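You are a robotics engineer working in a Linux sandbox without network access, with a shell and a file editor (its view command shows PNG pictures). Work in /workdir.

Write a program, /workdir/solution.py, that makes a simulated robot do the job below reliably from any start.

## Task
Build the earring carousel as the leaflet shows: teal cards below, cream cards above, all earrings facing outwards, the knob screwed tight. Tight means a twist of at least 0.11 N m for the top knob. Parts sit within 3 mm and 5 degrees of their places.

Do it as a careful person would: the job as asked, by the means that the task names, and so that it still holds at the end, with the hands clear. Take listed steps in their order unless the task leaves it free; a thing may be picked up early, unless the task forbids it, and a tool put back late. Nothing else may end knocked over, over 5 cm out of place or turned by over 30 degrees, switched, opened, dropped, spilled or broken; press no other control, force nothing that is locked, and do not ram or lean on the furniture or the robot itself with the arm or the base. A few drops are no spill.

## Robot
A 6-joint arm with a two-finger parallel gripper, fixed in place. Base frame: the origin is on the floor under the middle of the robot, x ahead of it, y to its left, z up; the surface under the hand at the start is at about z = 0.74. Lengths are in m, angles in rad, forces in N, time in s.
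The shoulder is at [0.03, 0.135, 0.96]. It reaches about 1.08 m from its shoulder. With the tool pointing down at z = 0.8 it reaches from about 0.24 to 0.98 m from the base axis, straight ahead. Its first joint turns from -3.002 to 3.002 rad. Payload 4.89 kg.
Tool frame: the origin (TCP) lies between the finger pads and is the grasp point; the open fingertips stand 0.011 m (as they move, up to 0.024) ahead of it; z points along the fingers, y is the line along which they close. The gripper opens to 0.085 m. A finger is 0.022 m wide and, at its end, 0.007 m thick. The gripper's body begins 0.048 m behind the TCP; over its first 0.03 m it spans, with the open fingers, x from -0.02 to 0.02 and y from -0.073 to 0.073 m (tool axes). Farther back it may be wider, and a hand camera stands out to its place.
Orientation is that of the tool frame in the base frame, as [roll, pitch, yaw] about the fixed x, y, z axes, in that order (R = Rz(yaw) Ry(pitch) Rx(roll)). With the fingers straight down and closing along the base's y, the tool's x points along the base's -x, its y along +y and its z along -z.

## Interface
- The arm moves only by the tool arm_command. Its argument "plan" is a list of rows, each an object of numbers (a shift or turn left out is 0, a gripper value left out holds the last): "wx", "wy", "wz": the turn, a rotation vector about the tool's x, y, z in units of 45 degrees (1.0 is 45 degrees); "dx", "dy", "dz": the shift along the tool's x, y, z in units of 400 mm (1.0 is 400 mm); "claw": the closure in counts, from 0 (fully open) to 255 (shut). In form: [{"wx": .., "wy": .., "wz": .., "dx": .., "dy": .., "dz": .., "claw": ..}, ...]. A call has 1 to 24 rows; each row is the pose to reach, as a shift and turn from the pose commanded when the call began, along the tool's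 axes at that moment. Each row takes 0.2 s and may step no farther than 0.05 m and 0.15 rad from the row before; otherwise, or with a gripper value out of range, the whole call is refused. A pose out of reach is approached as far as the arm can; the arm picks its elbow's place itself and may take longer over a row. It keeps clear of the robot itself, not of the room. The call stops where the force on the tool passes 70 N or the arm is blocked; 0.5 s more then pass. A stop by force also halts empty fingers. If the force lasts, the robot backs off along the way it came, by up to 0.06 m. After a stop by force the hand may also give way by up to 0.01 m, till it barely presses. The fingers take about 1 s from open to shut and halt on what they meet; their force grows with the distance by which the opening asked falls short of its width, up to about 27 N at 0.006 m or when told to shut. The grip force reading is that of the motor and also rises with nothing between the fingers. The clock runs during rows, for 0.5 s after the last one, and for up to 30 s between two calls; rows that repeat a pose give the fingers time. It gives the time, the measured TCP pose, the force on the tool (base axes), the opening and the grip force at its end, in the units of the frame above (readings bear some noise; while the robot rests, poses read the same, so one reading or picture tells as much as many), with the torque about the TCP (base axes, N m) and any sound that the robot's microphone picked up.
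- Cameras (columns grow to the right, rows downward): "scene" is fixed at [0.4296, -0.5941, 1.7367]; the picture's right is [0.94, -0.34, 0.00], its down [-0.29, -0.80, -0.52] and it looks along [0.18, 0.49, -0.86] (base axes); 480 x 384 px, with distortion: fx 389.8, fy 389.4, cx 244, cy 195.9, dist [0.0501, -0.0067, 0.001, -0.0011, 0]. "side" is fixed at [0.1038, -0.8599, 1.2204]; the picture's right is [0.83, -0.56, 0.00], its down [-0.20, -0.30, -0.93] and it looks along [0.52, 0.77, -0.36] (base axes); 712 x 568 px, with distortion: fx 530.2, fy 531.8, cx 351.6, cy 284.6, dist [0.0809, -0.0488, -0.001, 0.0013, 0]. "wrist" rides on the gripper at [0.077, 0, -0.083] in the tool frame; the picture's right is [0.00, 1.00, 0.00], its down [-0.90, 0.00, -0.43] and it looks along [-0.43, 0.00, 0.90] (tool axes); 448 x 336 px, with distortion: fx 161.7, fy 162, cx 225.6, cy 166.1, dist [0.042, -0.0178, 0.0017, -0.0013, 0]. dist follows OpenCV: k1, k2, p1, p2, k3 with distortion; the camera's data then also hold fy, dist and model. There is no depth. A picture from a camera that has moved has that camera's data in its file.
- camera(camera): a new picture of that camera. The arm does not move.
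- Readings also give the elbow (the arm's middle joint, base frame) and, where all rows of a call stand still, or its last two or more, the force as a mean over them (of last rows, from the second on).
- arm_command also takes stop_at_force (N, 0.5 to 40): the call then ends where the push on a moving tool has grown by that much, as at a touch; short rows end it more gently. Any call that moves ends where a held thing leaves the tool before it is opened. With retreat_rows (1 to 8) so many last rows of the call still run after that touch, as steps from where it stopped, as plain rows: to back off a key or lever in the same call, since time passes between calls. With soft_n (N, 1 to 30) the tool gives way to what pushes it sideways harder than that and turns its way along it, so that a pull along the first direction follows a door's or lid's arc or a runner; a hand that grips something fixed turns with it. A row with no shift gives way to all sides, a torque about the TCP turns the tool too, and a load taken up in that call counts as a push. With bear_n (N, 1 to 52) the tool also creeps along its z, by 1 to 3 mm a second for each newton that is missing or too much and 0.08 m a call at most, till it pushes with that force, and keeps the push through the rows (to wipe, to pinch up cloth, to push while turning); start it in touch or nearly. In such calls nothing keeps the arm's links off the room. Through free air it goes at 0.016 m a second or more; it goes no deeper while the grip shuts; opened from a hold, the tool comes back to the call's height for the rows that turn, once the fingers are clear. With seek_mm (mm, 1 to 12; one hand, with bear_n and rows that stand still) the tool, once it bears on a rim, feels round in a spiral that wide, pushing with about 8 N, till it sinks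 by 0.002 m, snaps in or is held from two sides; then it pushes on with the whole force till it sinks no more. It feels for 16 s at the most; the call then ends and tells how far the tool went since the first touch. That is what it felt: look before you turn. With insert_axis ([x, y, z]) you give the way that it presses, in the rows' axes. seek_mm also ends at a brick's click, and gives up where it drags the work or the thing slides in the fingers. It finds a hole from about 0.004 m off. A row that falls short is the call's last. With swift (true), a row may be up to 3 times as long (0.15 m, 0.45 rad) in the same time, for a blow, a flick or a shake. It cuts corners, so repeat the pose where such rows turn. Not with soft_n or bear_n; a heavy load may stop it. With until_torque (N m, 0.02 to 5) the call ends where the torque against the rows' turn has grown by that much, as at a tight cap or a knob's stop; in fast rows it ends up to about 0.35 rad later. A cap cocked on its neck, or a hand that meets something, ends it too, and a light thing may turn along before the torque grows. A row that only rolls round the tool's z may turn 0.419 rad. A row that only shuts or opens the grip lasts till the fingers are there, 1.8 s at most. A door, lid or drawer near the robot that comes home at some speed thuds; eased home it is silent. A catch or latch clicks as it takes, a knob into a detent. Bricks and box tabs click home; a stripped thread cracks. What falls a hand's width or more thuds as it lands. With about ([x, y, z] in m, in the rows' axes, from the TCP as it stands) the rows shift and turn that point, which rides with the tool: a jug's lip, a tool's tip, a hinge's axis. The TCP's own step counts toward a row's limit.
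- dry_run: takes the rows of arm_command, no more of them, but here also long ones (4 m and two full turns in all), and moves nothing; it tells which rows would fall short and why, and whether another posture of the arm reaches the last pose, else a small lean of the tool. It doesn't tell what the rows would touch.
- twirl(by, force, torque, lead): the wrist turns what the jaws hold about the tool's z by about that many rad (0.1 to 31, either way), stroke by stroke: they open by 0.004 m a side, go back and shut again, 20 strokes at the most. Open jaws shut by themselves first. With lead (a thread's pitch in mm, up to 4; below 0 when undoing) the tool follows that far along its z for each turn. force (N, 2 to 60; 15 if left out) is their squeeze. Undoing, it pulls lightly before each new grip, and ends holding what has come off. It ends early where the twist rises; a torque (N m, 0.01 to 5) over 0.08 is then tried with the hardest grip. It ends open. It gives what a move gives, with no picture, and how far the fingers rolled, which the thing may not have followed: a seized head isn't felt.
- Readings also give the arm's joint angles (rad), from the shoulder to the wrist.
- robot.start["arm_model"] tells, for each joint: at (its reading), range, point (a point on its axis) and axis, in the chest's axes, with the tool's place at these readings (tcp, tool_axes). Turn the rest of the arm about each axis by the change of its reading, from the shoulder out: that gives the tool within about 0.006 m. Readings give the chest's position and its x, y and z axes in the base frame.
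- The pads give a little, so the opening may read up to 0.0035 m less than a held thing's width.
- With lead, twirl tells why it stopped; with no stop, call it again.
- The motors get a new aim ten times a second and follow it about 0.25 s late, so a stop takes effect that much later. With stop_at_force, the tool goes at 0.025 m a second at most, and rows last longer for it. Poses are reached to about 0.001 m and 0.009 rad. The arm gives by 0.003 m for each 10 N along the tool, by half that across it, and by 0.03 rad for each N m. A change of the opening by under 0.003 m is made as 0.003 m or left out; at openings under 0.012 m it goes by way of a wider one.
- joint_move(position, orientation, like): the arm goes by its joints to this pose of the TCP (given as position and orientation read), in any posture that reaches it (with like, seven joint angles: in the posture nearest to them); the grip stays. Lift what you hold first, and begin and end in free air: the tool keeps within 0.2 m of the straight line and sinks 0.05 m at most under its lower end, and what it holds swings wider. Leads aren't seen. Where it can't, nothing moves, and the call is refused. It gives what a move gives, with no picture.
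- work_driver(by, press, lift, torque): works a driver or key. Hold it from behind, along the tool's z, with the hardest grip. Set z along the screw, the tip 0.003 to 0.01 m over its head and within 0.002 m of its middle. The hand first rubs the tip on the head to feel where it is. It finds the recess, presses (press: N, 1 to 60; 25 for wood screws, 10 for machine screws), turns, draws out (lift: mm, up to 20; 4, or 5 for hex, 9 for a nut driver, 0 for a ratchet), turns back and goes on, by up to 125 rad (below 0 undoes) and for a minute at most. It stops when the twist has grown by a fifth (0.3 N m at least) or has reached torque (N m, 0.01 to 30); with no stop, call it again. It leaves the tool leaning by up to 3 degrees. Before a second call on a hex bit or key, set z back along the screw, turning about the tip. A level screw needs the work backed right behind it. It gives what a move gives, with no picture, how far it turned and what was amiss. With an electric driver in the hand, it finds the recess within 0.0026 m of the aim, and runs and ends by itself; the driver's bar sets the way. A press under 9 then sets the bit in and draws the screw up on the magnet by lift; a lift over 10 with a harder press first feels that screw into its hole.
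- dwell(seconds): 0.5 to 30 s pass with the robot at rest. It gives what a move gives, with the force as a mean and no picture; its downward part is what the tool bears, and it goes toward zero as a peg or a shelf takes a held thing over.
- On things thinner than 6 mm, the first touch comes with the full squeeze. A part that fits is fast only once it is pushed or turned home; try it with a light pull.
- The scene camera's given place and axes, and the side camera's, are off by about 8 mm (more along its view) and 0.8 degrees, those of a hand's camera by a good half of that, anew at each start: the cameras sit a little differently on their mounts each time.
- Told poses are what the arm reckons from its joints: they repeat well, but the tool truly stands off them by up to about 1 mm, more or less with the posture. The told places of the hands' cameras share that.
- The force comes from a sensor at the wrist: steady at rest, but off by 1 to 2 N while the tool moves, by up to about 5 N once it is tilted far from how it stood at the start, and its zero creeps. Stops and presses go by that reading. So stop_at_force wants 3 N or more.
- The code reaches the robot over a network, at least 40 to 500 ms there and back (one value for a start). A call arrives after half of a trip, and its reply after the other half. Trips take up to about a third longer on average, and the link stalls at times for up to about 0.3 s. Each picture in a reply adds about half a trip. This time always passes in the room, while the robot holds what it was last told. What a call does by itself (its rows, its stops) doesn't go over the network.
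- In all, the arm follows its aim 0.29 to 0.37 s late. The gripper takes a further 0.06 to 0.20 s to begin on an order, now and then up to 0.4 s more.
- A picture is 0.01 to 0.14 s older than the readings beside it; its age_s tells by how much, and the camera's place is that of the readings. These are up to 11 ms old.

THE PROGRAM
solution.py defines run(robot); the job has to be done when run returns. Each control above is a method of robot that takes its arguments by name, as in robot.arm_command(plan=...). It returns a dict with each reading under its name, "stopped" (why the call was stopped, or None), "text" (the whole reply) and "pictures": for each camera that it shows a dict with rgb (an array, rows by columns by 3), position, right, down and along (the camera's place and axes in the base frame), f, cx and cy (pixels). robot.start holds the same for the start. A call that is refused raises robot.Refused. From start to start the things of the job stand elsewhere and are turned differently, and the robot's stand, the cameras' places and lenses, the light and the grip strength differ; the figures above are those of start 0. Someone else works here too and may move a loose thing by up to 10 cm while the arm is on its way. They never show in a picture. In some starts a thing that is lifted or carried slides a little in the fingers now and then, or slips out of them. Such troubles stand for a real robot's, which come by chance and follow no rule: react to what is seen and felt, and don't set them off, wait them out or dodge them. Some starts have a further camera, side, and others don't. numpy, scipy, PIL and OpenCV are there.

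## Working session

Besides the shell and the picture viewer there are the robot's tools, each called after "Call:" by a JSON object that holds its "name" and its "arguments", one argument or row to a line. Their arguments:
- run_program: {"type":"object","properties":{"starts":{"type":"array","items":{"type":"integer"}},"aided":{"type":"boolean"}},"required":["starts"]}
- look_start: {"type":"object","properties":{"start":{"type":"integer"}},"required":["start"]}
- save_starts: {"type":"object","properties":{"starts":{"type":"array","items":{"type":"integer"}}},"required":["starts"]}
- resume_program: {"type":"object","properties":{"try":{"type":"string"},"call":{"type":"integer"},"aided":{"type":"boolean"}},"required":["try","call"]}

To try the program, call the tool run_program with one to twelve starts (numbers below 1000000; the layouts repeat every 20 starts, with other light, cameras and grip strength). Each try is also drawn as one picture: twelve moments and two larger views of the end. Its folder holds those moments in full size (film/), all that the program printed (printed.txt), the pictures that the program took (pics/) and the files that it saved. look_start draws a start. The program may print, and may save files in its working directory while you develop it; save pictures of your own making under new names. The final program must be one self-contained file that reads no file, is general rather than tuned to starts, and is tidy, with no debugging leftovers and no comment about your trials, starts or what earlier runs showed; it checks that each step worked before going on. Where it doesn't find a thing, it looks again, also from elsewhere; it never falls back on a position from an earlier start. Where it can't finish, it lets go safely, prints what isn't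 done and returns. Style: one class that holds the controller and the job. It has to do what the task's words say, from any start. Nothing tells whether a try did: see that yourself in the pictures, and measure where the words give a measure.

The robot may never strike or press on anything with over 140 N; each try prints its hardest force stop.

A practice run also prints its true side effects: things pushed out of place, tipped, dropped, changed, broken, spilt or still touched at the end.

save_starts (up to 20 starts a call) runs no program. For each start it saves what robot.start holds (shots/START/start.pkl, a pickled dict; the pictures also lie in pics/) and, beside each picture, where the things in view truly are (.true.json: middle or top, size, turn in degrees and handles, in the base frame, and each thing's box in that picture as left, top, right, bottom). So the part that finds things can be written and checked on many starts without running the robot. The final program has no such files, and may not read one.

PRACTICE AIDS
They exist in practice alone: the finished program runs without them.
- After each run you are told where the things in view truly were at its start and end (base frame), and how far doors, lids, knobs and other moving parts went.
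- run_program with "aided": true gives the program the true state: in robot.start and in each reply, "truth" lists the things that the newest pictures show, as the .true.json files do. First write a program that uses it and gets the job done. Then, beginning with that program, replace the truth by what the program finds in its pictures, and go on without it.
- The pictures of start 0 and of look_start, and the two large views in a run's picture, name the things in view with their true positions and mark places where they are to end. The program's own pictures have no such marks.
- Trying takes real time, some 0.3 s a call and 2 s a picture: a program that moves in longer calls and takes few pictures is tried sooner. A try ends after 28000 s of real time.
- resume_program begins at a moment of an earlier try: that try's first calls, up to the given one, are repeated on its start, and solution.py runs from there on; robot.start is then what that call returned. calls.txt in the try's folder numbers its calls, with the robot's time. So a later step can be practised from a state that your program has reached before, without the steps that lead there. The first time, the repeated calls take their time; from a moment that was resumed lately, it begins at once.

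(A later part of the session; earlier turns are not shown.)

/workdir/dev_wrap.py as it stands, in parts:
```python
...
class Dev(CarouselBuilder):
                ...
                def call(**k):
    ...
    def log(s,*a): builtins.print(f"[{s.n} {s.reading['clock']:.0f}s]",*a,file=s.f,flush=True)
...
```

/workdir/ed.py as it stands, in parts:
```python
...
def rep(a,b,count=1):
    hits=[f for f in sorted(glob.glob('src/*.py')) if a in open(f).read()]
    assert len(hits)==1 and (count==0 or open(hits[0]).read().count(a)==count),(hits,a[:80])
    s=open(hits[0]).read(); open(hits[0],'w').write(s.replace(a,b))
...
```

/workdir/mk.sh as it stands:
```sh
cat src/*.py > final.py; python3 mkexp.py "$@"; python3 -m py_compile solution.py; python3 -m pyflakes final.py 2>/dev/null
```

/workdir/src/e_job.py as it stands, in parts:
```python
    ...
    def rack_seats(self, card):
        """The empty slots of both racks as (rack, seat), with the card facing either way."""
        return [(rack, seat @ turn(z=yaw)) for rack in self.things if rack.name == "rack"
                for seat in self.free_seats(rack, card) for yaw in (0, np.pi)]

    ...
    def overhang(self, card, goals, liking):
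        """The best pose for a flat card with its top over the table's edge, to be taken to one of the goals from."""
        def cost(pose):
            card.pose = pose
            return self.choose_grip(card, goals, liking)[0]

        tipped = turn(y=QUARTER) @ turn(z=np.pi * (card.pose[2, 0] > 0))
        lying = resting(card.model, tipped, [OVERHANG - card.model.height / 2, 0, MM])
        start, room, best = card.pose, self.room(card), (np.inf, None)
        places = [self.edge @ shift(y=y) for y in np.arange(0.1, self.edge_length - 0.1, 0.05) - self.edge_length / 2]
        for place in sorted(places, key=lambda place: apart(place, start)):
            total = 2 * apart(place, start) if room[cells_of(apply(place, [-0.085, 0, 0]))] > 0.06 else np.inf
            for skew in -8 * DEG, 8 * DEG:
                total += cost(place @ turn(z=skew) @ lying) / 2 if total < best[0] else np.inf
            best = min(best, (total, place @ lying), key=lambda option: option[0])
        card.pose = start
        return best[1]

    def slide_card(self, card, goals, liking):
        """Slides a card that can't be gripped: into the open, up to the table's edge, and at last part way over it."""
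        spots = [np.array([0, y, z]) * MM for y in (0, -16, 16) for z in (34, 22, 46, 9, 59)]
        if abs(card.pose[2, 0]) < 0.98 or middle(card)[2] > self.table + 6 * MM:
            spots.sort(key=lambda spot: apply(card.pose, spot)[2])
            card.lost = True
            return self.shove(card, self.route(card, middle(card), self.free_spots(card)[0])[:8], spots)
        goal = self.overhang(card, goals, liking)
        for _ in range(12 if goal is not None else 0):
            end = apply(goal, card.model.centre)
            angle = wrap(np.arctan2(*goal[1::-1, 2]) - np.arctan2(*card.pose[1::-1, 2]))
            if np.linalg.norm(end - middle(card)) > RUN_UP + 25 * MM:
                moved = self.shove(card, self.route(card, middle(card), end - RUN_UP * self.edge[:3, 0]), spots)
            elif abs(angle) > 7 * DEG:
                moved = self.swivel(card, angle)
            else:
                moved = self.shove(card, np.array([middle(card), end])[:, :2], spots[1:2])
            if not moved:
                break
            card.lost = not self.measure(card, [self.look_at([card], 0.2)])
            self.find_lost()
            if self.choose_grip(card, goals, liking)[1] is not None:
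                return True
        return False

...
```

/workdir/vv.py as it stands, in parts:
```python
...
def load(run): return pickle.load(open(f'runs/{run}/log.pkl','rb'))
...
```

```bash
cd /workdir && cat dev_wrap.py; cat t14.py; cat lg.sh; cat off.py; sed -n 85,112p src/b_vision.py; nproc
```

```text
# ---- development wrapper
import pickle, time, traceback, builtins
TN={'foot':'carousel foot','ring':'bearing ring','spacer':'spacer tube','knob':'top knob','rack':'card rack','teal card':'earring card','cream card':'earring card','other card':'earring card'}
np.set_printoptions(precision=1,suppress=True,linewidth=200)
class Dev(CarouselBuilder):
    def __init__(s,robot):
        s.st=None; s.skip=0; s.rng=np.random.default_rng(int(abs(robot.start['position'][0])*1e4)+EXP.get('seed',0)); s.cut=None; s.dropped={}
        if EXP.get('states'):
            s.st=st=min(EXP['states'],key=lambda e:np.linalg.norm(np.subtract(e['at'],robot.start['position'])))
            super().__init__(SimpleNamespace(start={**st['start'],**{k:v for k,v in robot.start.items() if k not in('pictures','arm_model','chest position')}}))
            s.things=[make(n,p,b) for n,p,b in st['things']]
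            for k,t in enumerate(s.things):
                t.base=None if t.base is None else s.things[t.base]; t.face=np.full((24*32,3),np.nan)
                t.done=bool(t.base) and 'tier' in t.base.name
                if 'extra' in st: t.lost,t.done,t.face=st['extra'][k]
            s.held=None if st['held'] is None else s.things[st['held']]; s.in_hand=st['in_hand']; s.mount=st['mount']; s.table=st['table']
            if st['resume']: s.aim=st['aim']; s.opening=st['opening']
            s.maps=st['maps']; s.free_table,s.clutter_gap,s.clutter_top=s.maps; s.map_edge([]); s.edge=st.get("edge",s.edge); s.skip=st['skip']
            v=pinhole(st['start']['pictures']['wrist']); v.usable=v.valid; s.last_view=v
        else: super().__init__(robot)
        s.views=[]; s.f=open('log.txt','w'); s.truth=robot.start.get('truth',[]); s.calls=[]; s.states=[]
        class P:
            Refused=robot.Refused; start=robot.start
            def __getattr__(p,n):
                def call(**k):
                    if n=='arm_command' and s.cut is not None:
                        cut,s.cut=s.cut,None; plan=k['plan']; j=int(cut*len(plan)); plan=(plan+plan[-1:]*2)[:min(j+3,24)]
                        plan=[dict(r,claw=round(255*(1-(s.held.model.width+0.012)/0.085))) if i>=j else r for i,r in enumerate(plan)]
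                        s.log('   INJECT',s.held.name,'row',j,'of',len(k['plan'])); robot.arm_command(plan=plan); s.n+=1
                        r=dict(robot.arm_command(plan=[dict(claw=255)]*3)); r['stopped']='stopped in row 0: the held thing left the tool'
                    else: r=getattr(robot,n)(**k)
                    s.truth=r.get('truth',s.truth)
                    if n=='camera': s.pic={a:b for a,b in r['pictures'][k['camera']].items()}
                    else:
                        s.calls.append((n,{a:b for a,b in k.items() if a!='plan'},{a:b for a,b in r.items() if a not in('text','pictures','arm_model')}))
                        if n=='arm_command' and (r['stopped'] or r.get('sound')): s.log('   STOP',list(k.values())[1:],str(r['stopped'])[11:52],r['position'],r['ft_force'],r['width'],r.get('sound',''))
                        if n not in('arm_command','twirl','dry_run'): s.log('  ',n,{a:b for a,b in k.items() if a!='plan'},{a:(b[:60] if a=='stopped' and b and n=='arm_command' else b) for a,b in r.items() if a not in('text','pictures','arm_model','truth','chest axes','chest position','elbow','joint angles','clock','orientation',"joints allow a turn about the tool's z of")})
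                    s.n+=1
                    if n=='twirl': s.log('   TEXT',r['stopped'],r['fingers rolled'],r.get('sound',''),[(a['name'][:5],a['centre'],a['yaw'],a.get('tilt')) for a in s.truth if a['name'] in('top knob','small tier','large tier','carousel foot')])
                    if n not in('camera','dry_run') and 'truth' in r: s.watch(r)
                    return r
                return call
        s.n=0; s.was=None; s.robot=P()
    def log(s,*a): builtins.print(f"[{s.n} {s.reading['clock']:.0f}s]",*a,file=s.f,flush=True)
    def err(s,t,pose=None):
        pose=t.pose if pose is None else pose
        c=apply(pose,[0,0,t.model.height/2]); m=[a for a in s.truth if a['name']==TN.get(t.name,t.name)]
        if not m: return ''
        a=min(m,key=lambda a:np.linalg.norm(np.array(a['centre'])-c))
        return f"err {(c-a['centre'])*1e3} yaw {wrap(heading(pose)-a['yaw']*DEG,QUARTER)/DEG if 'tier' in t.name or 'card' in t.name else 0:.1f} tilt {a.get('tilt')}"
    def watch(s,r):
        T=shift(*r['position'])@turn(*Rotation.from_euler('xyz',r['orientation']).as_rotvec())
        if s.held:
            t=s.held; m=[a for a in s.truth if a['name']==TN.get(t.name,t.name)]
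            if m:
                c=apply(T@s.in_hand,[0,0,t.model.height/2]); a=min(m,key=lambda a:np.linalg.norm(np.array(a['centre'])-c))
                d=np.r_[apply(inverse(T),a['centre'])*1e3,a.get('tilt',0)]
                if s.was is None: s.was=d; s.t0=r['clock']
                elif np.abs(d-s.was)[:3].max()>1.6 or abs(d-s.was)[3]>2.5:
                    s.log('   SLIDE',t.name,'world',T[:3,:3]@(d-s.was)[:3],'tilt',s.was[3],'->',d[3],'at',a['centre'],'after',round(r['clock']-s.t0,1),'w',r['width']); s.was=d
        else: s.was=None
    def state(s): return dict(things=[(t.name,t.pose,next((k for k,o in enumerate(s.things) if o is t.base),None)) for t in s.things],held=next((k for k,o in enumerate(s.things) if o is s.held),None),in_hand=s.in_hand,mount=s.mount,table=s.table,gains=s.gains,extra=[(t.lost,t.done,t.face) for t in s.things],step=getattr(s,'step',0),edge=s.edge,aim=s.aim,opening=s.opening,n=s.n)
    def snap(s):
        v=super().snap(); v.k=len(s.views); L=[t.name for t in s.things if t.lost]; L and L!=getattr(s,'L0',0) and s.log('  LOST',L,'v',v.k); s.L0=L; s.views.append(dict(pic=s.pic,tool=v.tool,width=s.reading['width'],truth=s.truth,tag=traceback.extract_stack()[-2].name,**s.state())); return v
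    def fit(s,group,views,spread,reaches,pivot=None):
        r=super().fit(group,views,spread,reaches,pivot); s.lastfit=r; s.pivot=group[0].pose if pivot is None else pivot; return r
    def fitstr(s): return f"{s.lastfit[1]:.0f}/{s.lastfit[2]:.0f} move {step_between(s.pivot,s.lastfit[0]@s.pivot)*[1e3,1e3,1e3,57.3,57.3,57.3]}"
    def measure(s,thing,views,*a,**k):
        r=super().measure(thing,views,*a,**k); s.log('  measure',thing.name,'v',[v.k for v in views],r,s.fitstr(),s.err(thing)); return r
    def check_hold(s,view):
        h=s.in_hand; b=s.fit([s.held],[view],np.zeros(6),(2,))[1]; r=super().check_hold(view); s.log('  hold','CHANGED' if not np.allclose(h,s.in_hand) else 'kept',b,s.held.name,'v',view.k,s.fitstr(),s.err(s.held)); return r
    def rise(s,*a,**k):
        if s.held and s.was is None: s.watch(s.reading)
        return super().rise(*a,**k)
    def check_seated(s,thing):
        r=super().check_seated(thing); s.log('  seated',thing.name,s.fitstr(),s.err(thing)); return r
    def spot(s,thing,views):
        r=super().spot(thing,views); s.log('  spot',thing.name,round(r[0],2),s.err(thing,r[1])); return r
    def calibrate(s,views):
        r=super().calibrate(views); s.log('  calib',round(r,2),step_between(CAMERA_MOUNT,s.mount)*1e3,round(s.table,4)); return r
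    def survey(s):
        super().survey(); s.log('found',[t.name[0] for t in s.things if 'card' in t.name]); s.maps=(s.free_table,s.clutter_gap.astype(np.float32),s.clutter_top.astype(np.float32))
        for t in s.things[:8]: s.log('   ',t.name,s.err(t))
    def pick(s,thing,grip):
        P=thing.pose@grip; s.log('PICK',thing.name,'tilt',round(np.degrees(np.arcsin(-P[2,0]))),'gyaw',round(np.degrees(heading(grip@DOWN)),1),'roll',round(s.links(P).roll,1),'span',round(s.links(P).span,2),'gaps',s.gaps(P,thing.model.width+SPARE,s.obstacles(thing))*1e3)
        r=super().pick(thing,grip); s.log('  picked w',s.reading['width'],s.err(thing,s.tool()@s.in_hand)); return r
    def enter(s,carrier,seat,*a,**k):
        goal=carrier.pose@seat; P=s.holding_at(goal); s.log('  ENTER roll',round(s.links(P).roll,1),'gaps',s.gaps(P,s.release_opening(s.held),s.obstacles(s.held))*1e3,'held',s.err(s.held,s.tool()@s.in_hand))
        r=super().enter(carrier,seat,*a,**k); s.log('  entered',step_between(carrier.pose@seat,r)[:2]*1e3,'h',round(s.held_height(r)*1e3,1),'F',s.reading['ft_force']); return r
    def persist(s,name,step):
        s.step=getattr(s,'step',-1)+1
        if s.step<s.skip or s.step>=s.skip+EXP.get('steps',99): return True
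        s.log('STEP',s.step,name); r=super().persist(name,step)
        if not r and EXP.get('go on') and s.step:
            for t in s.things:
                if t.lost or 'card' in t.name and not t.base: t.lost=False; t.done=True
            return True
        return r
    def hover_over(s,carrier,seat,height):
        p=EXP.get('drops',{}).get('card' if 'card' in s.held.name else s.held.name,0)
        if not s.dropped.get(s.step) and s.rng.random()<p: s.cut=s.rng.uniform(*EXP.get('when',(0,1)))
        s.dropped[s.step]=True
        return super().hover_over(carrier,seat,height)
    def pstr(s,t): return f"at {(middle(t)-[0,0,s.table])*1e3} lean {leaning(t.pose)/DEG:.0f} x_up {t.pose[2,0]:.2f} top {np.arctan2(*t.pose[1::-1,2])/DEG:.0f} base {t.base and t.base.name} {s.err(t)}"
    def search(s,thing,views):
        t=time.process_time(); r=super().search(thing,views); s.log('  search',thing.name,[v.k for v in views],round(r,2),s.pstr(thing),'cpu',round(time.process_time()-t,1)); return r
    def locate(s,thing):
        super().locate(thing); s.log('  LOCATED',thing.name,s.pstr(thing))
    def read_card(s,card):
        r=super().read_card(card); s.log('  read',r,'pattern',round(pattern(card.face),2)); return r
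    def drag(s,card,poses,holds,op):
        r=super().drag(card,poses,holds,op); s.log('  DRAG',r,len(poses),op,s.pstr(card)); return r
    def let_go(s,pose,base):
        s.log('  let go at',round(s.held_height(pose)*1e3,1),'F',s.reading['ft_force']); super().let_go(pose,base)
def run(robot):
    B=Dev(robot); t=time.time()
    globals()['print']=lambda *a:(B.log('PRINT',*a),builtins.print(*a))
    try: exec(EXP.get('code','B.build()'),{**globals(),'B':B})
    except BaseException: B.log(traceback.format_exc()); builtins.print(traceback.format_exc()[-300:])
    B.log('real',round(time.time()-t),'cpu',round(time.process_time()),'pics',len(B.views))
    pickle.dump(dict(views=B.views,calls=B.calls,maps=getattr(B,'maps',None),end=B.state()),open('log.pkl','wb'))
exec(open('off.py').read())
B=restore('020_start9'); card=make('teal card',np.eye(4)); B.things=[card]; B.clutter_gap=B.clutter_gap*0+1; obs=B.obstacles(card); G=list(B.grips(card)); B.held=None
lying=resting(card.model,turn(y=QUARTER),[OVERHANG-.034,0,MM])
for psi in (0,-20,-45,20,45):
  for d in (0.22,0.3,0.37):
    B.edge=turn(z=psi*DEG)@shift(d,0,B.table)@turn(z=np.pi); row=''
    for y in np.arange(-.65,.66,.05):
        n=[]
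        for sk in(-8*DEG,8*DEG):
            card.pose=B.edge@shift(y=y)@turn(z=sk)@lying
            n.append(sum(B.effort(card.pose@g,.02,obs)+B.effort(B.approach(card,HOVER)@card.pose@g,.02,obs)<np.inf and B.can_reach(shift(z=HOVER)@card.pose@g) for g,t in G))
        row+=str(min(min(n),9)) if min(n) else '.'
    print('%4d'%psi,d,row)
# usage: lg.sh run pattern n
sed 's/  */ /g' runs/$1/log.txt | awk -v p="$2" -v n="$3" '$0~p&&!f{f=1} f&&c++<n' | cut -c1-${4:-190}
import glob,pickle,time,sys
for f in sorted(glob.glob('src/*.py')): exec(compile(open(f).read() if f<'src/c' else '',f,'exec'))
exec(compile(''.join(open(f).read() for f in sorted(glob.glob('src/[c-y]_*.py'))),'cls','exec'))
from vv import montage
from tl import truth
np.set_printoptions(precision=2,suppress=True,linewidth=170)
class Fake:
    def __init__(s,start): s.start=pickle.load(open(f'shots/{start%20}/start.pkl','rb'))
    def camera(s,camera): return {'pictures':{'wrist':s.pic}}
def replay(B,e):
    B.robot.pic=e['pic']; B.tool=lambda:e['tool']; B.reading=dict(B.reading,width=e.get('width',0.085)); v=B.snap(); v.tag=e['tag']; v.e=e; return v
def draw(B,v,things=None,scale=3):
    im=cv2.resize(np.clip(v.rgb,0,255).astype(np.uint8),None,fx=scale,fy=scale,interpolation=cv2.INTER_CUBIC)
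    for t in things or B.things:
        pose=inverse(B.camera(v))@t.pose
        for pts,n,mat in visible_edges(v,t.model,pose,B.in_the_way(v,t)):
            px=project(v,apply(pose,pts)); miss,found=find_edges(v,px,n,mat,2)
            for p,m,f in zip(px,miss,found):
                cv2.circle(im,tuple(np.round((p+.5)*scale-.5).astype(int).tolist()),1,(0,255,0) if f and abs(m)<.9 else (255,0,0),-1)
    return im
TN={'foot':'carousel foot','ring':'bearing ring','spacer':'spacer tube','knob':'top knob','rack':'card rack','teal card':'earring card','cream card':'earring card','other card':'earring card'}
def err(name,pose,T):
    c=apply(pose,[0,0,SHAPES[name].height/2]); m=[t for t in T if t['name']==TN.get(name,name)]
    if not m: return None
    t=min(m,key=lambda t:np.linalg.norm(np.array(t['centre'])-c))
    e=np.r_[(c-t['centre'])*1e3, wrap(heading(pose)-t['yaw']*DEG,QUARTER)/DEG if ('tier' in name or 'card' in name or name=='rack') else 0]
    return e.round(1)
def new(name,pose=None): return SimpleNamespace(name=name,model=SHAPES[name],pose=np.eye(4) if pose is None else pose)
def restore(run,k=None):
    L=pickle.load(open(f'runs/{run}/log.pkl','rb')); B=CarouselBuilder(Fake(int(run.split('start')[1])))
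    B.L=L
    if L['maps']: B.free_table,B.clutter_gap,B.clutter_top=L["maps"]
    setstate(B,L["end"] if k is None else L["views"][k]); e=B.edge; L["maps"] and B.map_edge([]); B.edge=e if "edge" in L["end"] else B.edge; return B
def setstate(B,e):
    B.things=[make(n,p,b) for n,p,b in e['things']]
    for t in B.things: t.base=None if t.base is None else B.things[t.base]
    B.held=None if e['held'] is None else B.things[e['held']]; B.in_hand=e['in_hand']; B.mount=e['mount']; B.table=e['table']; B.gains=e.get('gains',B.gains); B.aim=e['aim']; B.opening=e["opening"]; B.edge=e.get("edge",B.edge)
    for t,x in zip(B.things,e.get("extra",[])): t.lost,t.done,t.face=x
def view(B,k): return replay(B,B.L['views'][k])
    pixels = np.stack(np.indices(view.valid.shape)[::-1], axis=-1)
    return np.dstack([(pixels - view.centre) / view.focal, np.ones(view.valid.shape)])


def depth_image(view, model, pose):
    """The depth at which each pixel shows a model, whose pose is given in the camera's frame."""
    depth, lines, eye = np.full(view.valid.shape, np.inf), sight_lines(view), inverse(pose)[:3, 3]
    for part in model.solids:
        mask = cover(view, SimpleNamespace(solids=[part]), pose)
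        slope = lines[mask] @ pose[:3, :3] @ part.planes[:, :3].T
        reach = -(part.planes[:, :3] @ eye + part.planes[:, 3]) / np.minimum(slope, -1e-9)
        depth[mask] = np.minimum(depth[mask], np.where(slope < -0.02, reach, 0).max(axis=1))
    return depth


def silhouette_worth(views, model, turns, centres, floor):
    """For many poses of a model at once: the sum of the views' evidence over its silhouettes, and their area."""
    hull = ConvexHull(np.vstack([part.corners for part in model.solids]))
    a, b, c = hull.points[hull.simplices].transpose(1, 0, 2)
    facets, rotations = np.cross(b - a, c - a) / 4, turns.as_matrix()
    samples = np.random.default_rng(0).permutation(model.skin)[:150] - model.centre
    points = centres[:, None] + samples @ rotations.transpose(0, 2, 1)
    worth, area = np.zeros((2, len(centres)))
    for view in views:
        local = apply(inverse(view.camera), points)
        columns, rows = np.clip(np.round(project(view, local)), 0, np.subtract(view.valid.shape[::-1], 1)).astype(int).T
        evidence = view.evidence[rows, columns].T * (local[..., 2] < view.depth[rows, columns].T + 3 * MM)
        size = np.abs(np.einsum("ni,nij->nj", unit(centres - view.camera[:3, 3]), rotations) @ facets.T).sum(axis=1)
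2
```

```bash
cd /workdir && cat ed.py && python3 - <<'E'
exec(open('ed.py').read())
rep('''        goal = self.overhang(card, goals, liking)
        for _ in range(12 if goal is not None else 0):''','''        goal = self.overhang(card, goals, liking)
        if goal is None:
            goals = [rack.pose @ seat for rack, seat in self.rack_seats(card)]
            goal = self.overhang(card, goals, liking)
        for _ in range(12 if goal is not None else 0):''')
rep('np.arange(0.1, self.edge_length - 0.1, 0.05)','np.arange(0.075, self.edge_length - 0.07, 0.05)')
E
sh mk.sh "dict(steps=1)" 020_start0:27:3 020_start4:39:4 020_start7:40:4 020_start8:44:6 020_start6:22:3 020_start11:76:13; ls runs | tail -20
```

```text
import glob
def rep(a,b,count=1):
    hits=[f for f in sorted(glob.glob('src/*.py')) if a in open(f).read()]
    assert len(hits)==1 and (count==0 or open(hits[0]).read().count(a)==count),(hits,a[:80])
    s=open(hits[0]).read(); open(hits[0],'w').write(s.replace(a,b))
def fn(name,new,indent='    '):
    """replace a whole def"""
    import re
    for f in sorted(glob.glob('src/*.py')):
        s=open(f).read()
        m=re.search(r'^%sdef %s\(.*?(?=^\n(?:\n|%s(?:def |# ---|@))|\Z)'%(indent,name,indent),s,re.S|re.M)
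        if m:
            open(f,'w').write(s[:m.start()]+new.lstrip('\n')+s[m.end():]); return
    raise KeyError(name)
020_start0:27:3 view 27 call 80 skip 3
020_start4:39:4 view 39 call 120 skip 4
020_start7:40:4 view 40 call 148 skip 4
020_start8:44:6 view 44 call 166 skip 6
020_start6:22:3 view 22 call 62 skip 3
020_start11:76:13 view 76 call 281 skip 13
016_start13
016_start14
016_start7
016_start8
016_start9
017_start10
018_start10
019_start10
020_start0
020_start11
020_start2
020_start4
020_start6
020_start7
020_start8
020_start9
021_start0
022_start0
023_start4
024_start4
```

Call:
{"name": "resume_program", "arguments": {
  "try": "020_start7",
  "call": 148,
  "aided": true
}}

```text
start 7: the program ran to its end; ended at 4678 s after 1266 calls; force stops 0; side effects: none; picture: runs/025_start7/film.png
truly, at the start (base frame, m): carousel foot middle [0.448, -0.451, 0.842], turned -22.0 degrees; bearing ring middle [0.634, -0.566, 0.745], turned -15.0 degrees; spacer tube middle [0.526, -0.125, 0.767], turned 50.0 degrees; large tier middle [0.599, -0.327, 0.76], turned 135.0 degrees; earring card middle [0.909, -0.282, 0.782], turned -137.0 degrees; earring card middle [0.759, -0.42, 0.782], turned -137.0 degrees; earring card middle [0.375, -0.733, 0.782], turned -136.0 degrees; earring card middle [0.326, -0.78, 0.782], turned -136.0 degrees; small tier middle [0.242, -0.567, 0.775], turned -41.0 degrees; earring card middle [0.859, -0.328, 0.782], turned -137.0 degrees; earring card middle [0.709, -0.466, 0.782], turned -137.0 degrees; earring card middle [0.424, -0.685, 0.782], turned -136.0 degrees; earring card middle [0.229, -0.875, 0.782], turned -136.0 degrees; top knob middle [0.234, -0.961, 0.749], turned -102.0 degrees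; earring card middle [0.809, -0.374, 0.782], turned -137.0 degrees; card rack middle [0.81, -0.375, 0.751], turned -137.0 degrees
truly, at the end (base frame, m): carousel foot middle [0.448, -0.451, 0.842], turned -22.0 degrees; bearing ring middle [0.448, -0.451, 0.761], turned -1.0 degrees; spacer tube middle [0.526, -0.125, 0.767], turned 50.0 degrees; large tier middle [0.448, -0.451, 0.786], turned 134.0 degrees; earring card middle [0.405, -0.408, 0.806], turned -136.0 degrees; earring card middle [0.621, -0.265, 0.742], turned 159.0 degrees; earring card middle [0.375, -0.733, 0.782], turned -136.0 degrees; earring card middle [0.326, -0.78, 0.782], turned -136.0 degrees; small tier middle [0.242, -0.567, 0.775], turned -41.0 degrees; earring card middle [0.859, -0.328, 0.782], turned -137.0 degrees; earring card middle [0.709, -0.466, 0.782], turned -137.0 degrees; earring card middle [0.424, -0.685, 0.782], turned -136.0 degrees; earring card middle [0.229, -0.875, 0.782], turned -136.0 degrees; top knob middle [0.234, -0.961, 0.749], turned -102.0 degrees; earring card middle [0.809, -0.374, 0.782], turned -137.0 degrees; card rack middle [0.81, -0.375, 0.751], turned -137.0 degrees
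Setback at teal card 2: there is no clear way to take the teal card.
Setback at teal card 2: there is no clear way to take the teal card.
Setback at teal card 2: there is no clear way to take the teal card.
Setback at teal card 2: there is no clear way to take the teal card.
Setback at teal card 2: there is no clear way to take the teal card.
Setback at teal card 2: there is no clear way to take the teal card.
Setback at teal card 2: there is no clear way to take the teal card.
Setback at teal card 2: there is no clear way to take the teal card.
Not done: teal card 2, teal card 3, teal card 4, the spacer, the small tier, the knob, cream card 1, cream card 2, cream card 3, cream card 4
```

Call:
{"name": "resume_program", "arguments": {
  "try": "020_start8",
  "call": 166,
  "aided": true
}}

```text
start 8: the program ran to its end; ended at 4751 s after 1267 calls; force stops 0; side effects: none; picture: runs/026_start8/film.png
truly, at the start (base frame, m): carousel foot middle [0.64, -0.178, 0.842], turned 119.0 degrees; bearing ring middle [0.758, 0.367, 0.745], turned 171.0 degrees; spacer tube middle [0.776, 0.04, 0.767], turned -51.0 degrees; large tier middle [0.646, 0.202, 0.76], turned 46.0 degrees; earring card middle [0.891, 0.217, 0.782], turned -97.0 degrees; earring card middle [0.864, 0.015, 0.782], turned -97.0 degrees; earring card middle [0.873, -0.331, 0.782], turned -104.0 degrees; earring card middle [0.857, -0.397, 0.782], turned -104.0 degrees; small tier middle [0.686, -0.381, 0.775], turned 51.0 degrees; earring card middle [0.882, 0.15, 0.782], turned -97.0 degrees; earring card middle [0.856, -0.053, 0.782], turned -97.0 degrees; earring card middle [0.889, -0.265, 0.782], turned -104.0 degrees; earring card middle [0.824, -0.529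, 0.782], turned -104.0 degrees; top knob middle [0.793, -0.146, 0.749], turned -80.0 degrees
truly, at the end (base frame, m): carousel foot middle [0.64, -0.178, 0.842], turned 119.0 degrees; bearing ring middle [0.64, -0.179, 0.761], turned 180.0 degrees; spacer tube middle [0.776, 0.04, 0.767], turned -51.0 degrees; large tier middle [0.64, -0.178, 0.786], turned 46.0 degrees; earring card middle [0.682, -0.136, 0.806], turned 136.0 degrees; earring card middle [0.916, -0.072, 0.744], turned -79.0 degrees; earring card middle [0.597, -0.136, 0.806], turned -134.0 degrees; earring card middle [0.598, -0.222, 0.806], turned -44.0 degrees; small tier middle [0.686, -0.381, 0.775], turned 51.0 degrees; earring card middle [0.882, 0.15, 0.782], turned -97.0 degrees; earring card middle [0.856, -0.053, 0.782], turned -97.0 degrees; earring card middle [0.889, -0.265, 0.782], turned -104.0 degrees; earring card middle [0.824, -0.529, 0.782], turned -104.0 degrees; top knob middle [0.793, -0.146, 0.749], turned -80.0 degrees; earring card middle [0.873, 0.082, 0.782], turned -97.0 degrees; card rack middle [0.875, 0.082, 0.751], turned -97.0 degrees
Setback at teal card 4: there is no clear way to take the teal card.
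Setback at teal card 4: there is no clear way to take the teal card.
Setback at teal card 4: there is no clear way to take the teal card.
Setback at teal card 4: there is no clear way to take the teal card.
Setback at teal card 4: there is no clear way to take the teal card.
Setback at teal card 4: there is no clear way to take the teal card.
Setback at teal card 4: there is no clear way to take the teal card.
Setback at teal card 4: there is no clear way to take the teal card.
Not done: teal card 4, the spacer, the small tier, the knob, cream card 1, cream card 2, cream card 3, cream card 4
```

```bash
cd /workdir; sed 's/  */ /g' runs/025_start7/log.txt | head -50 | cut -c1-200; echo; sed 's/  */ /g' runs/026_start8/log.txt | head -40 | cut -c1-200
```

```text
[0 336s] STEP 4 teal card 2
[2 339s] LOST ['teal card'] v 0
[2 339s] search teal card [0] 0.86 at [ 620.5 -264.5 1. ] lean 90 x_up 1.00 top -111 base None err [-0.5 0.5 -0.5] yaw 19.4 tilt 90 cpu 0.8
[4 344s] search teal card [0, 1] 0.94 at [ 621.1 -264.7 1. ] lean 90 x_up 1.00 top -111 base None err [ 0.1 0.3 -0.5] yaw -10.2 tilt 90 cpu 1.5
[4 344s] LOCATED teal card at [ 621.1 -264.7 1. ] lean 90 x_up 1.00 top -111 base None err [ 0.1 0.3 -0.5] yaw -10.2 tilt 90
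[11 380s] DRAG True 72 0.0 at [615.3 18.7 1. ] lean 90 x_up 1.00 top -111 base None err [ -5.7 283.7 -0.5] yaw -10.2 tilt 90
[13 383s] measure teal card v [2] False 0/79 move [ 0. 0. 0. 0. -0. -0.] err [ -5.7 283.7 -0.5] yaw -10.2 tilt 90
[15 387s] search teal card [3] 0.84 at [ 620.8 -265.5 1. ] lean 90 x_up 1.00 top -111 base None err [-0.2 -0.5 -0.5] yaw 36.8 tilt 90 cpu 0.8
[17 392s] search teal card [3, 4] 0.93 at [ 621. -264.8 1. ] lean 90 x_up 1.00 top -111 base None err [-0. 0.2 -0.5] yaw -24.7 tilt 90 cpu 1.5
[17 392s] LOCATED teal card at [ 621. -264.8 1. ] lean 90 x_up 1.00 top -111 base None err [-0. 0.2 -0.5] yaw -24.7 tilt 90
[24 427s] DRAG True 72 0.0 at [616.4 15.4 1. ] lean 90 x_up 1.00 top -111 base None err [ -4.6 280.4 -0.5] yaw -24.7 tilt 90
[26 429s] measure teal card v [5] False 0/79 move [ 0. 0. 0. -0. 0. 0.] err [ -4.6 280.4 -0.5] yaw -24.7 tilt 90
[28 433s] search teal card [6] 0.88 at [ 620.5 -264.9 1. ] lean 90 x_up 1.00 top -111 base None err [-0.5 0.1 -0.5] yaw 41.4 tilt 90 cpu 0.8
[30 438s] search teal card [6, 7] 0.95 at [ 620.9 -264.6 1. ] lean 90 x_up 1.00 top -111 base None err [-0.1 0.4 -0.5] yaw -34.8 tilt 90 cpu 1.1
[30 438s] LOCATED teal card at [ 620.9 -264.6 1. ] lean 90 x_up 1.00 top -111 base None err [-0.1 0.4 -0.5] yaw -34.8 tilt 90
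[37 470s] DRAG True 72 0.0 at [615.3 18.7 1. ] lean 90 x_up 1.00 top -111 base None err [ -5.7 283.7 -0.5] yaw -34.8 tilt 90
[39 473s] measure teal card v [8] False 0/79 move [ 0. 0. 0. -0. -0. -0.] err [ -5.7 283.7 -0.5] yaw -34.8 tilt 90
[41 477s] search teal card [9] 0.86 at [ 620.5 -265.5 1. ] lean 90 x_up 1.00 top -111 base None err [-0.5 -0.5 -0.5] yaw 3.0 tilt 90 cpu 0.9
[43 482s] search teal card [9, 10] 0.95 at [ 621.2 -264.6 1. ] lean 90 x_up 1.00 top -111 base None err [ 0.2 0.4 -0.5] yaw 7.2 tilt 90 cpu 1.5
[43 482s] LOCATED teal card at [ 621.2 -264.6 1. ] lean 90 x_up 1.00 top -111 base None err [ 0.2 0.4 -0.5] yaw 7.2 tilt 90
[50 517s] DRAG True 72 0.0 at [615.3 18.7 1. ] lean 90 x_up 1.00 top -111 base None err [ -5.7 283.7 -0.5] yaw 7.2 tilt 90
[52 519s] measure teal card v [11] False 0/79 move [ 0. 0. 0. 0. -0. -0.] err [ -5.7 283.7 -0.5] yaw 7.2 tilt 90
[54 523s] search teal card [12] 0.86 at [ 621.1 -265.8 1. ] lean 90 x_up 1.00 top -111 base None err [ 0.1 -0.8 -0.5] yaw 7.9 tilt 90 cpu 0.8
[56 528s] search teal card [12, 13] 0.94 at [ 621.2 -264.6 1. ] lean 90 x_up 1.00 top -111 base None err [ 0.2 0.4 -0.5] yaw -5.0 tilt 90 cpu 1.1
[56 528s] LOCATED teal card at [ 621.2 -264.6 1. ] lean 90 x_up 1.00 top -111 base None err [ 0.2 0.4 -0.5] yaw -5.0 tilt 90
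[63 560s] DRAG True 72 0.0 at [615.3 18.7 1. ] lean 90 x_up 1.00 top -111 base None err [ -5.7 283.7 -0.5] yaw -5.0 tilt 90
[65 563s] measure teal card v [14] False 0/80 move [ 0. 0. 0. 0. -0. -0.] err [ -5.7 283.7 -0.5] yaw -5.0 tilt 90
[67 566s] search teal card [15] 0.86 at [ 620.9 -265.7 1. ] lean 90 x_up 1.00 top -111 base None err [-0.1 -0.7 -0.5] yaw -10.9 tilt 90 cpu 0.7
[69 571s] search teal card [15, 16] 0.94 at [ 620.8 -264.8 1. ] lean 90 x_up 1.00 top -111 base None err [-0.2 0.2 -0.5] yaw 6.9 tilt 90 cpu 1.5
[69 571s] LOCATED teal card at [ 620.8 -264.8 1. ] lean 90 x_up 1.00 top -111 base None err [-0.2 0.2 -0.5] yaw 6.9 tilt 90
[76 607s] DRAG True 72 0.0 at [616.4 15.4 1. ] lean 90 x_up 1.00 top -111 base None err [ -4.6 280.4 -0.5] yaw 6.9 tilt 90
[78 610s] measure teal card v [17] False 0/80 move [ 0. -0. 0. 0. 0. -0.] err [ -4.6 280.4 -0.5] yaw 6.9 tilt 90
[80 613s] search teal card [18] 0.84 at [ 620.6 -265.9 1. ] lean 90 x_up 1.00 top -111 base None err [-0.4 -0.9 -0.5] yaw 0.1 tilt 90 cpu 0.6
[82 618s] search teal card [18, 19] 0.93 at [ 621.1 -264.8 1. ] lean 90 x_up 1.00 top -111 base None err [ 0.1 0.2 -0.5] yaw -8.3 tilt 90 cpu 1.4
[82 618s] LOCATED teal card at [ 621.1 -264.8 1. ] lean 90 x_up 1.00 top -111 base None err [ 0.1 0.2 -0.5] yaw -8.3 tilt 90
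[89 652s] DRAG True 72 0.0 at [616.4 15.4 1. ] lean 90 x_up 1.00 top -111 base None err [ -4.6 280.4 -0.5] yaw -8.3 tilt 90
[91 654s] measure teal card v [20] False 0/80 move [ 0. 0. 0. -0. 0. -0.] err [ -4.6 280.4 -0.5] yaw -8.3 tilt 90
[93 658s] search teal card [21] 0.86 at [ 620.7 -266.2 1. ] lean 90 x_up 1.00 top -111 base None err [-0.3 -1.2 -0.5] yaw 22.5 tilt 90 cpu 0.9
[95 664s] search teal card [21, 22] 0.91 at [ 620.9 -264.7 1. ] lean 90 x_up 1.00 top -111 base None err [-0.1 0.3 -0.5] yaw 11.8 tilt 90 cpu 1.4
[95 664s] LOCATED teal card at [ 620.9 -264.7 1. ] lean 90 x_up 1.00 top -111 base None err [-0.1 0.3 -0.5] yaw 11.8 tilt 90
[102 699s] DRAG True 72 0.0 at [615.3 18.7 1. ] lean 90 x_up 1.00 top -111 base None err [ -5.7 283.7 -0.5] yaw 11.8 tilt 90
[104 702s] measure teal card v [23] False 0/80 move [ 0. 0. 0. 0. -0. 0.] err [ -5.7 283.7 -0.5] yaw 11.8 tilt 90
[106 706s] search teal card [24] 0.86 at [ 620.8 -265.3 1. ] lean 90 x_up 1.00 top -111 base None err [-0.2 -0.3 -0.5] yaw 23.4 tilt 90 cpu 0.7
[108 711s] search teal card [24, 25] 0.93 at [ 620.9 -264.8 1. ] lean 90 x_up 1.00 top -111 base None err [-0.1 0.2 -0.5] yaw -23.9 tilt 90 cpu 1.5
[108 711s] LOCATED teal card at [ 620.9 -264.8 1. ] lean 90 x_up 1.00 top -111 base None err [-0.1 0.2 -0.5] yaw -23.9 tilt 90
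[115 746s] DRAG True 72 0.0 at [616.4 15.4 1. ] lean 90 x_up 1.00 top -111 base None err [ -4.6 280.4 -0.5] yaw -23.9 tilt 90
[117 749s] measure teal card v [26] False 0/79 move [ 0. 0. 0. 0. 0. -0.] err [ -4.6 280.4 -0.5] yaw -23.9 tilt 90
[119 752s] search teal card [27] 0.86 at [ 620.5 -265.6 1. ] lean 90 x_up 1.00 top -111 base None err [-0.5 -0.6 -0.5] yaw 9.5 tilt 90 cpu 0.9
[121 758s] search teal card [27, 28] 0.94 at [ 620.9 -264.8 1. ] lean 90 x_up 1.00 top -111 base None err [-0.1 0.2 -0.5] yaw 20.5 tilt 90 cpu 1.5
[121 758s] LOCATED teal card at [ 620.9 -264.8 1. ] lean 90 x_up 1.00 top -111 base None err [-0.1 0.2 -0.5] yaw 20.5 tilt 90

[0 377s] STEP 6 teal card 4
[2 382s] LOST ['teal card'] v 0
[2 382s] search teal card [0] 0.81 at [916.8 -74.3 1. ] lean 90 x_up 1.00 top -166 base None err [ 0.8 -3.3 -3.1] yaw -3.0 tilt 84 cpu 1.0
[4 388s] search teal card [0, 1] 0.94 at [916.4 -71.1 5.4] lean 84 x_up 0.99 top -169 base None err [ 0.4 -0.1 1.3] yaw -23.7 tilt 84 cpu 1.6
[4 388s] LOCATED teal card at [916.4 -71.1 5.4] lean 96 x_up -0.99 top 11 base None err [ 0.4 -0.1 1.3] yaw -23.7 tilt 84
[12 429s] DRAG True 72 0.0 at [ 780.6 -289.6 5.4] lean 96 x_up -0.99 top 11 base None err [-108.4 -24.6 -36.7] yaw 1.3 tilt 1
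[14 432s] measure teal card v [2] False 0/77 move [ 0. 0. 0. -0. -0. -0.] err [-108.4 -24.6 -36.7] yaw 1.3 tilt 1
[16 435s] search teal card [3] 0.73 at [918.2 -69.1 1. ] lean 90 x_up 1.00 top -170 base None err [ 2.2 1.9 -3.1] yaw -7.5 tilt 84 cpu 1.1
[18 442s] search teal card [3, 4] 0.84 at [916.3 -70.3 1. ] lean 90 x_up 1.00 top 11 base None err [ 0.3 0.7 -3.1] yaw -31.9 tilt 84 cpu 1.7
[18 442s] LOCATED teal card at [916.3 -70.3 1. ] lean 90 x_up -1.00 top 11 base None err [ 0.3 0.7 -3.1] yaw 44.2 tilt 84
[25 477s] DRAG True 72 0.0 at [ 780.6 -289.5 1. ] lean 90 x_up -1.00 top 11 base None err [-108.4 -24.5 -41.1] yaw -20.8 tilt 1
[27 480s] measure teal card v [5] False 0/78 move [ 0. -0. 0. 0. -0. 0.] err [-108.4 -24.5 -41.1] yaw -20.8 tilt 1
[29 482s] search teal card [6] 0.73 at [918.1 -68.5 1. ] lean 90 x_up 1.00 top -171 base None err [ 2.1 2.5 -3.1] yaw 32.6 tilt 84 cpu 1.0
[31 490s] search teal card [6, 7] 0.85 at [916.2 -70.2 1. ] lean 90 x_up 1.00 top 11 base None err [ 0.2 0.8 -3.1] yaw 37.2 tilt 84 cpu 1.6
[31 490s] LOCATED teal card at [916.2 -70.2 1. ] lean 90 x_up -1.00 top 11 base None err [ 0.2 0.8 -3.1] yaw 20.4 tilt 84
[38 524s] DRAG True 72 0.0 at [ 780.6 -289.4 1. ] lean 90 x_up -1.00 top 11 base None err [-108.4 -24.4 -41.1] yaw -44.6 tilt 1
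[40 526s] measure teal card v [8] False 0/78 move [ 0. 0. 0. -0. -0. -0.] err [-108.4 -24.4 -41.1] yaw -44.6 tilt 1
[42 530s] search teal card [9] 0.8 at [917.8 -70.2 4.9] lean 96 x_up -0.99 top 10 base None err [1.8 0.8 0.8] yaw -12.6 tilt 84 cpu 0.9
[44 536s] search teal card [9, 10] 0.85 at [916.3 -69.9 1. ] lean 90 x_up 1.00 top 11 base None err [ 0.3 1.1 -3.1] yaw 43.2 tilt 84 cpu 1.7
[44 536s] LOCATED teal card at [916.3 -69.9 1. ] lean 90 x_up -1.00 top 11 base None err [ 0.3 1.1 -3.1] yaw 35.6 tilt 84
[51 571s] DRAG True 72 0.0 at [ 780.6 -289.4 1. ] lean 90 x_up -1.00 top 11 base None err [-108.4 -24.4 -41.1] yaw -29.4 tilt 1
[53 574s] measure teal card v [11] False 0/78 move [ 0. -0. -0. -0. 0. 0.] err [-108.4 -24.4 -41.1] yaw -29.4 tilt 1
[55 576s] search teal card [12] 0.73 at [918. -69.2 1. ] lean 90 x_up 1.00 top 9 base None err [ 2. 1.8 -3.1] yaw -16.0 tilt 84 cpu 0.9
[57 583s] search teal card [12, 13] 0.83 at [915.9 -70. 1. ] lean 90 x_up 1.00 top 11 base None err [-0.1 1. -3.1] yaw -12.8 tilt 84 cpu 1.6
[57 583s] LOCATED teal card at [915.9 -70. 1. ] lean 90 x_up -1.00 top 11 base None err [-0.1 1. -3.1] yaw 6.3 tilt 84
[64 618s] DRAG True 72 0.0 at [ 780.6 -289.2 1. ] lean 90 x_up -1.00 top 11 base None err [-108.4 -24.2 -41.1] yaw 31.3 tilt 1
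[66 620s] measure teal card v [14] False 0/78 move [0. 0. 0. 0. 0. 0.] err [-108.4 -24.2 -41.1] yaw 31.3 tilt 1
[68 623s] search teal card [15] 0.69 at [917.9 -68.5 1. ] lean 90 x_up 1.00 top -171 base None err [ 1.9 2.5 -3.1] yaw -15.8 tilt 84 cpu 1.1
[70 630s] search teal card [15, 16] 0.87 at [916.1 -70.2 1. ] lean 90 x_up 1.00 top 11 base None err [ 0.1 0.8 -3.1] yaw -37.0 tilt 84 cpu 1.7
[70 630s] LOCATED teal card at [916.1 -70.2 1. ] lean 90 x_up -1.00 top 11 base None err [ 0.1 0.8 -3.1] yaw 28.8 tilt 84
[77 664s] DRAG True 72 0.0 at [ 780.6 -289.3 1. ] lean 90 x_up -1.00 top 11 base None err [-108.4 -24.3 -41.1] yaw -36.2 tilt 1
[79 666s] measure teal card v [17] False 0/78 move [ 0. -0. 0. 0. -0. 0.] err [-108.4 -24.3 -41.1] yaw -36.2 tilt 1
[81 669s] search teal card [18] 0.69 at [917.4 -68.8 1. ] lean 90 x_up 1.00 top -171 base None err [ 1.4 2.2 -3.1] yaw -8.0 tilt 84 cpu 1.1
[83 676s] search teal card [18, 19] 0.87 at [916.3 -70. 1. ] lean 90 x_up 1.00 top 11 base None err [ 0.3 1. -3.1] yaw 19.0 tilt 84 cpu 1.1
[83 676s] LOCATED teal card at [916.3 -70. 1. ] lean 90 x_up -1.00 top 11 base None err [ 0.3 1. -3.1] yaw 15.0 tilt 84
[90 709s] DRAG True 72 0.0 at [ 780.6 -289.4 1. ] lean 90 x_up -1.00 top 11 base None err [-108.4 -24.4 -41.1] yaw 40.0 tilt 1
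[92 711s] measure teal card v [20] False 0/78 move [0. 0. 0. 0. 0. 0.] err [-108.4 -24.4 -41.1] yaw 40.0 tilt 1
[94 714s] search teal card [21] 0.65 at [918.8 -67.9 1. ] lean 90 x_up 1.00 top -170 base None err [ 2.8 3.1 -3.1] yaw 8.3 tilt 84 cpu 1.1
[96 722s] search teal card [21, 22] 0.86 at [916.3 -70. 1. ] lean 90 x_up 1.00 top 11 base None err [ 0.3 1. -3.1] yaw 9.6 tilt 84 cpu 1.5
[96 722s] LOCATED teal card at [916.3 -70. 1. ] lean 90 x_up -1.00 top 11 base None err [ 0.3 1. -3.1] yaw -10.4 tilt 84
```

```bash
cd /workdir && python3 - <<'E'
import pickle
for run in ('025_start7','026_start8'):
    L=pickle.load(open(f'runs/{run}/log.pkl','rb'))
    for n,k,r in L['calls'][:11]:
        print(n,k,round(r['clock'],1),r['position'],r['ft_force'],r['width'],str(r['stopped'])[:50])
    print()
E
python3 - <<'E'
s=open('/workdir/dev_wrap.py').read()
s=s.replace("""                def call(**k):
""","""                def call(**k):
                    if s.n>EXP.get('limit',700): raise SystemExit('call limit')
""")
open('/workdir/dev_wrap.py','w').write(s)
E
ls runs/019_start10 runs/023_start4; sed 's/  */ /g' runs/019_start10/log.txt | head -30 | cut -c1-200
```

```text
arm_command {} 339.3 [0.5254, -0.2638, 0.9599] [-1.4, 0.6, -0.8] 0.0848 None
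arm_command {} 344.2 [0.6781, -0.2646, 0.8604] [1.0, 0.9, -0.3] 0.0848 None
arm_command {} 357.4 [0.6215, -0.2648, 0.787] [-0.1, 0.9, 0.3] 0.0848 None
arm_command {'stop_at_force': 3} 359.9 [0.6218, -0.2647, 0.7645] [-0.6, -0.1, 0.3] 0.0848 None
arm_command {'stop_at_force': 20} 361.2 [0.6217, -0.2647, 0.7617] [-0.3, 1.3, 0.0] 0.0848 None
arm_command {'stop_at_force': 9} 366.8 [0.6205, -0.1727, 0.7618] [-0.2, 0.0, 0.3] 0.0848 None
arm_command {'stop_at_force': 9} 372.7 [0.6205, -0.0764, 0.7619] [-0.1, 0.1, 0.0] 0.0848 None
arm_command {'stop_at_force': 9} 378.4 [0.6152, 0.0179, 0.7615] [-0.2, 0.4, -0.4] 0.0848 None
arm_command {} 380.4 [0.6154, 0.018, 0.8019] [0.3, 0.7, -0.3] 0.0848 None
arm_command {} 383.0 [0.6711, 0.0183, 0.8447] [0.6, 0.9, -0.4] 0.0848 None
arm_command {} 386.7 [0.519, 0.0194, 0.9606] [-0.9, 0.4, -0.7] 0.0848 None

arm_command {} 381.7 [0.8738, 0.0036, 0.957] [0.2, -1.5, -0.5] 0.0853 None
arm_command {} 388.2 [0.8637, -0.1044, 0.8524] [0.1, -0.4, -1.0] 0.085 None
arm_command {} 405.4 [0.8989, -0.0602, 0.8012] [0.0, 0.2, 0.6] 0.085 None
arm_command {} 406.7 [0.9013, -0.0579, 0.7928] [0.2, -0.6, -0.8] 0.085 None
arm_command {'stop_at_force': 3} 409.5 [0.9013, -0.0578, 0.7644] [0.7, 0.1, 0.3] 0.085 None
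arm_command {'stop_at_force': 20} 410.6 [0.9013, -0.0579, 0.7613] [0.1, -0.8, -0.2] 0.085 None
arm_command {'stop_at_force': 9} 416.2 [0.8768, -0.1269, 0.7613] [0.7, -1.3, 0.2] 0.0853 None
arm_command {'stop_at_force': 9} 421.7 [0.8098, -0.1945, 0.7611] [0.5, -0.6, -0.5] 0.085 None
arm_command {'stop_at_force': 9} 427.3 [0.7657, -0.276, 0.7613] [0.0, -0.7, 0.1] 0.085 None
arm_command {} 429.2 [0.7658, -0.276, 0.8011] [0.2, -0.6, 0.0] 0.0853 None
arm_command {} 431.9 [0.8036, -0.2901, 0.8558] [0.2, -0.5, -0.2] 0.0853 None

runs/019_start10:
calls.txt
film
film.png
log.pkl
log.txt
pics
printed.txt
solution.py

runs/023_start4:
calls.txt
film
film.png
log.pkl
log.txt
printed.txt
solution.py
[0 194s] STEP 3 teal card 1
[2 197s] LOST ['teal card'] v 0
[2 197s] search teal card [0] 0.9 at [581.3 526.6 1. ] lean 90 x_up 1.00 top -8 base None err [ 0.3 1.6 -1.3] yaw -3.6 tilt 90 cpu 0.9
[4 202s] search teal card [0, 1] 0.94 at [580.8 525.5 1. ] lean 90 x_up 1.00 top -8 base None err [-0.2 0.5 -1.3] yaw -33.6 tilt 90 cpu 1.4
[4 202s] LOCATED teal card at [580.8 525.5 1. ] lean 90 x_up -1.00 top 172 base None err [-0.2 0.5 -1.3] yaw -12.0 tilt 90
[5 211s] STOP [3] row 8: the force on the tool changed by a [0.5814, 0.5258, 0.7682] [-0.7, -1.4, 1.1] 0.0165 
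[6 213s] STOP [8.0] [0.4597, 0.5851, 0.768] [2.1, -2.1, 6.7] 0.0165 
[7 218s] STOP [8.0] [0.333, 0.6489, 0.768] [2.7, -2.5, 7.4] 0.0165 
[8 224s] STOP [8.0] [0.2857, 0.6748, 0.7681] [0.1, 0.6, 7.2] 0.0165 
[10 229s] DRAG True 60 at [285. 674. 1.] lean 90 x_up -1.00 top -180 base None err [-16. 5. -1.3] yaw -8.5 tilt 90
[12 232s] measure teal card v [2] False 36/80 move [-0. 6. 0.3 3.3 0. 0. ] err [-16. 5. -1.3] yaw -8.5 tilt 90
[14 235s] LOST ['teal card'] v 3
[14 235s] search teal card [3] 0.9 at [302.3 670.2 1. ] lean 90 x_up 1.00 top -4 base None err [ 1.3 1.2 -1.3] yaw -19.8 tilt 90 cpu 0.8
[16 239s] search teal card [3, 4] 0.9 at [301.1 668.9 1. ] lean 90 x_up 1.00 top -4 base None err [ 0.1 -0.1 -1.3] yaw 31.4 tilt 90 cpu 1.4
[16 239s] LOCATED teal card at [301.1 668.9 1. ] lean 90 x_up -1.00 top 176 base None err [ 0.1 -0.1 -1.3] yaw 44.6 tilt 90
[17 243s] STOP [3] row 8: the force on the tool changed by a [0.3133, 0.6686, 0.7682] [-0.1, -1.5, 0.7] 0.0165 
[18 246s] STOP [8.0] [0.2464, 0.6743, 0.7678] [1.8, 0.8, 7.2] 0.0165 
[19 252s] STOP [8.0] [0.2426, 0.6751, 0.7676] [0.0, 0.1, 7.5] 0.0165 
[21 256s] DRAG True 27 at [230. 674. 1.] lean 90 x_up -1.00 top -180 base None err [-11. 3. -1.3] yaw -43.8 tilt 90
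[23 258s] measure teal card v [5] False 38/80 move [0. 3.3 0.1 2.4 0. 0. ] err [-11. 3. -1.3] yaw -43.8 tilt 90
[25 260s] LOST ['teal card'] v 6
[25 260s] search teal card [6] 0.9 at [241.9 672.4 1. ] lean 90 x_up 1.00 top -2 base None err [ 0.9 1.4 -1.3] yaw 32.7 tilt 90 cpu 0.8
[27 266s] search teal card [6, 7] 0.87 at [241.3 670.6 1. ] lean 90 x_up 1.00 top 178 base None err [ 0.3 -0.4 -1.3] yaw 7.5 tilt 90 cpu 1.1
[27 266s] LOCATED teal card at [241.3 670.6 1. ] lean 90 x_up -1.00 top 178 base None err [ 0.3 -0.4 -1.3] yaw 14.8 tilt 90
[28 269s] STOP [3] row 8: the force on the tool changed by a [0.2537, 0.6705, 0.768] [-0.4, -1.3, 1.2] 0.0158 
[29 272s] STOP [8.0] [0.2428, 0.6746, 0.768] [0.9, -2.9, 8.0] 0.0158 
[31 276s] DRAG True 7 at [230. 674. 1.] lean 90 x_up -1.00 top -180 base None err [-1. -1. -1.3] yaw 15.0 tilt 90
[33 278s] measure teal card v [8] True 78/78 move [ 0. -1. -0.7 0.4 0. -0. ] err [-0.3 0.2 -1.3] yaw 14.6 tilt 90
[33 278s] PICK teal card tilt 0 gyaw -90.0 roll -1.6 span 0.59 gaps [20. 20. 20. 20. 9.3 20. ]
[38 289s] picked w 0.002 err [-0.7 0.4 0.8] yaw -37.8 tilt 90
```

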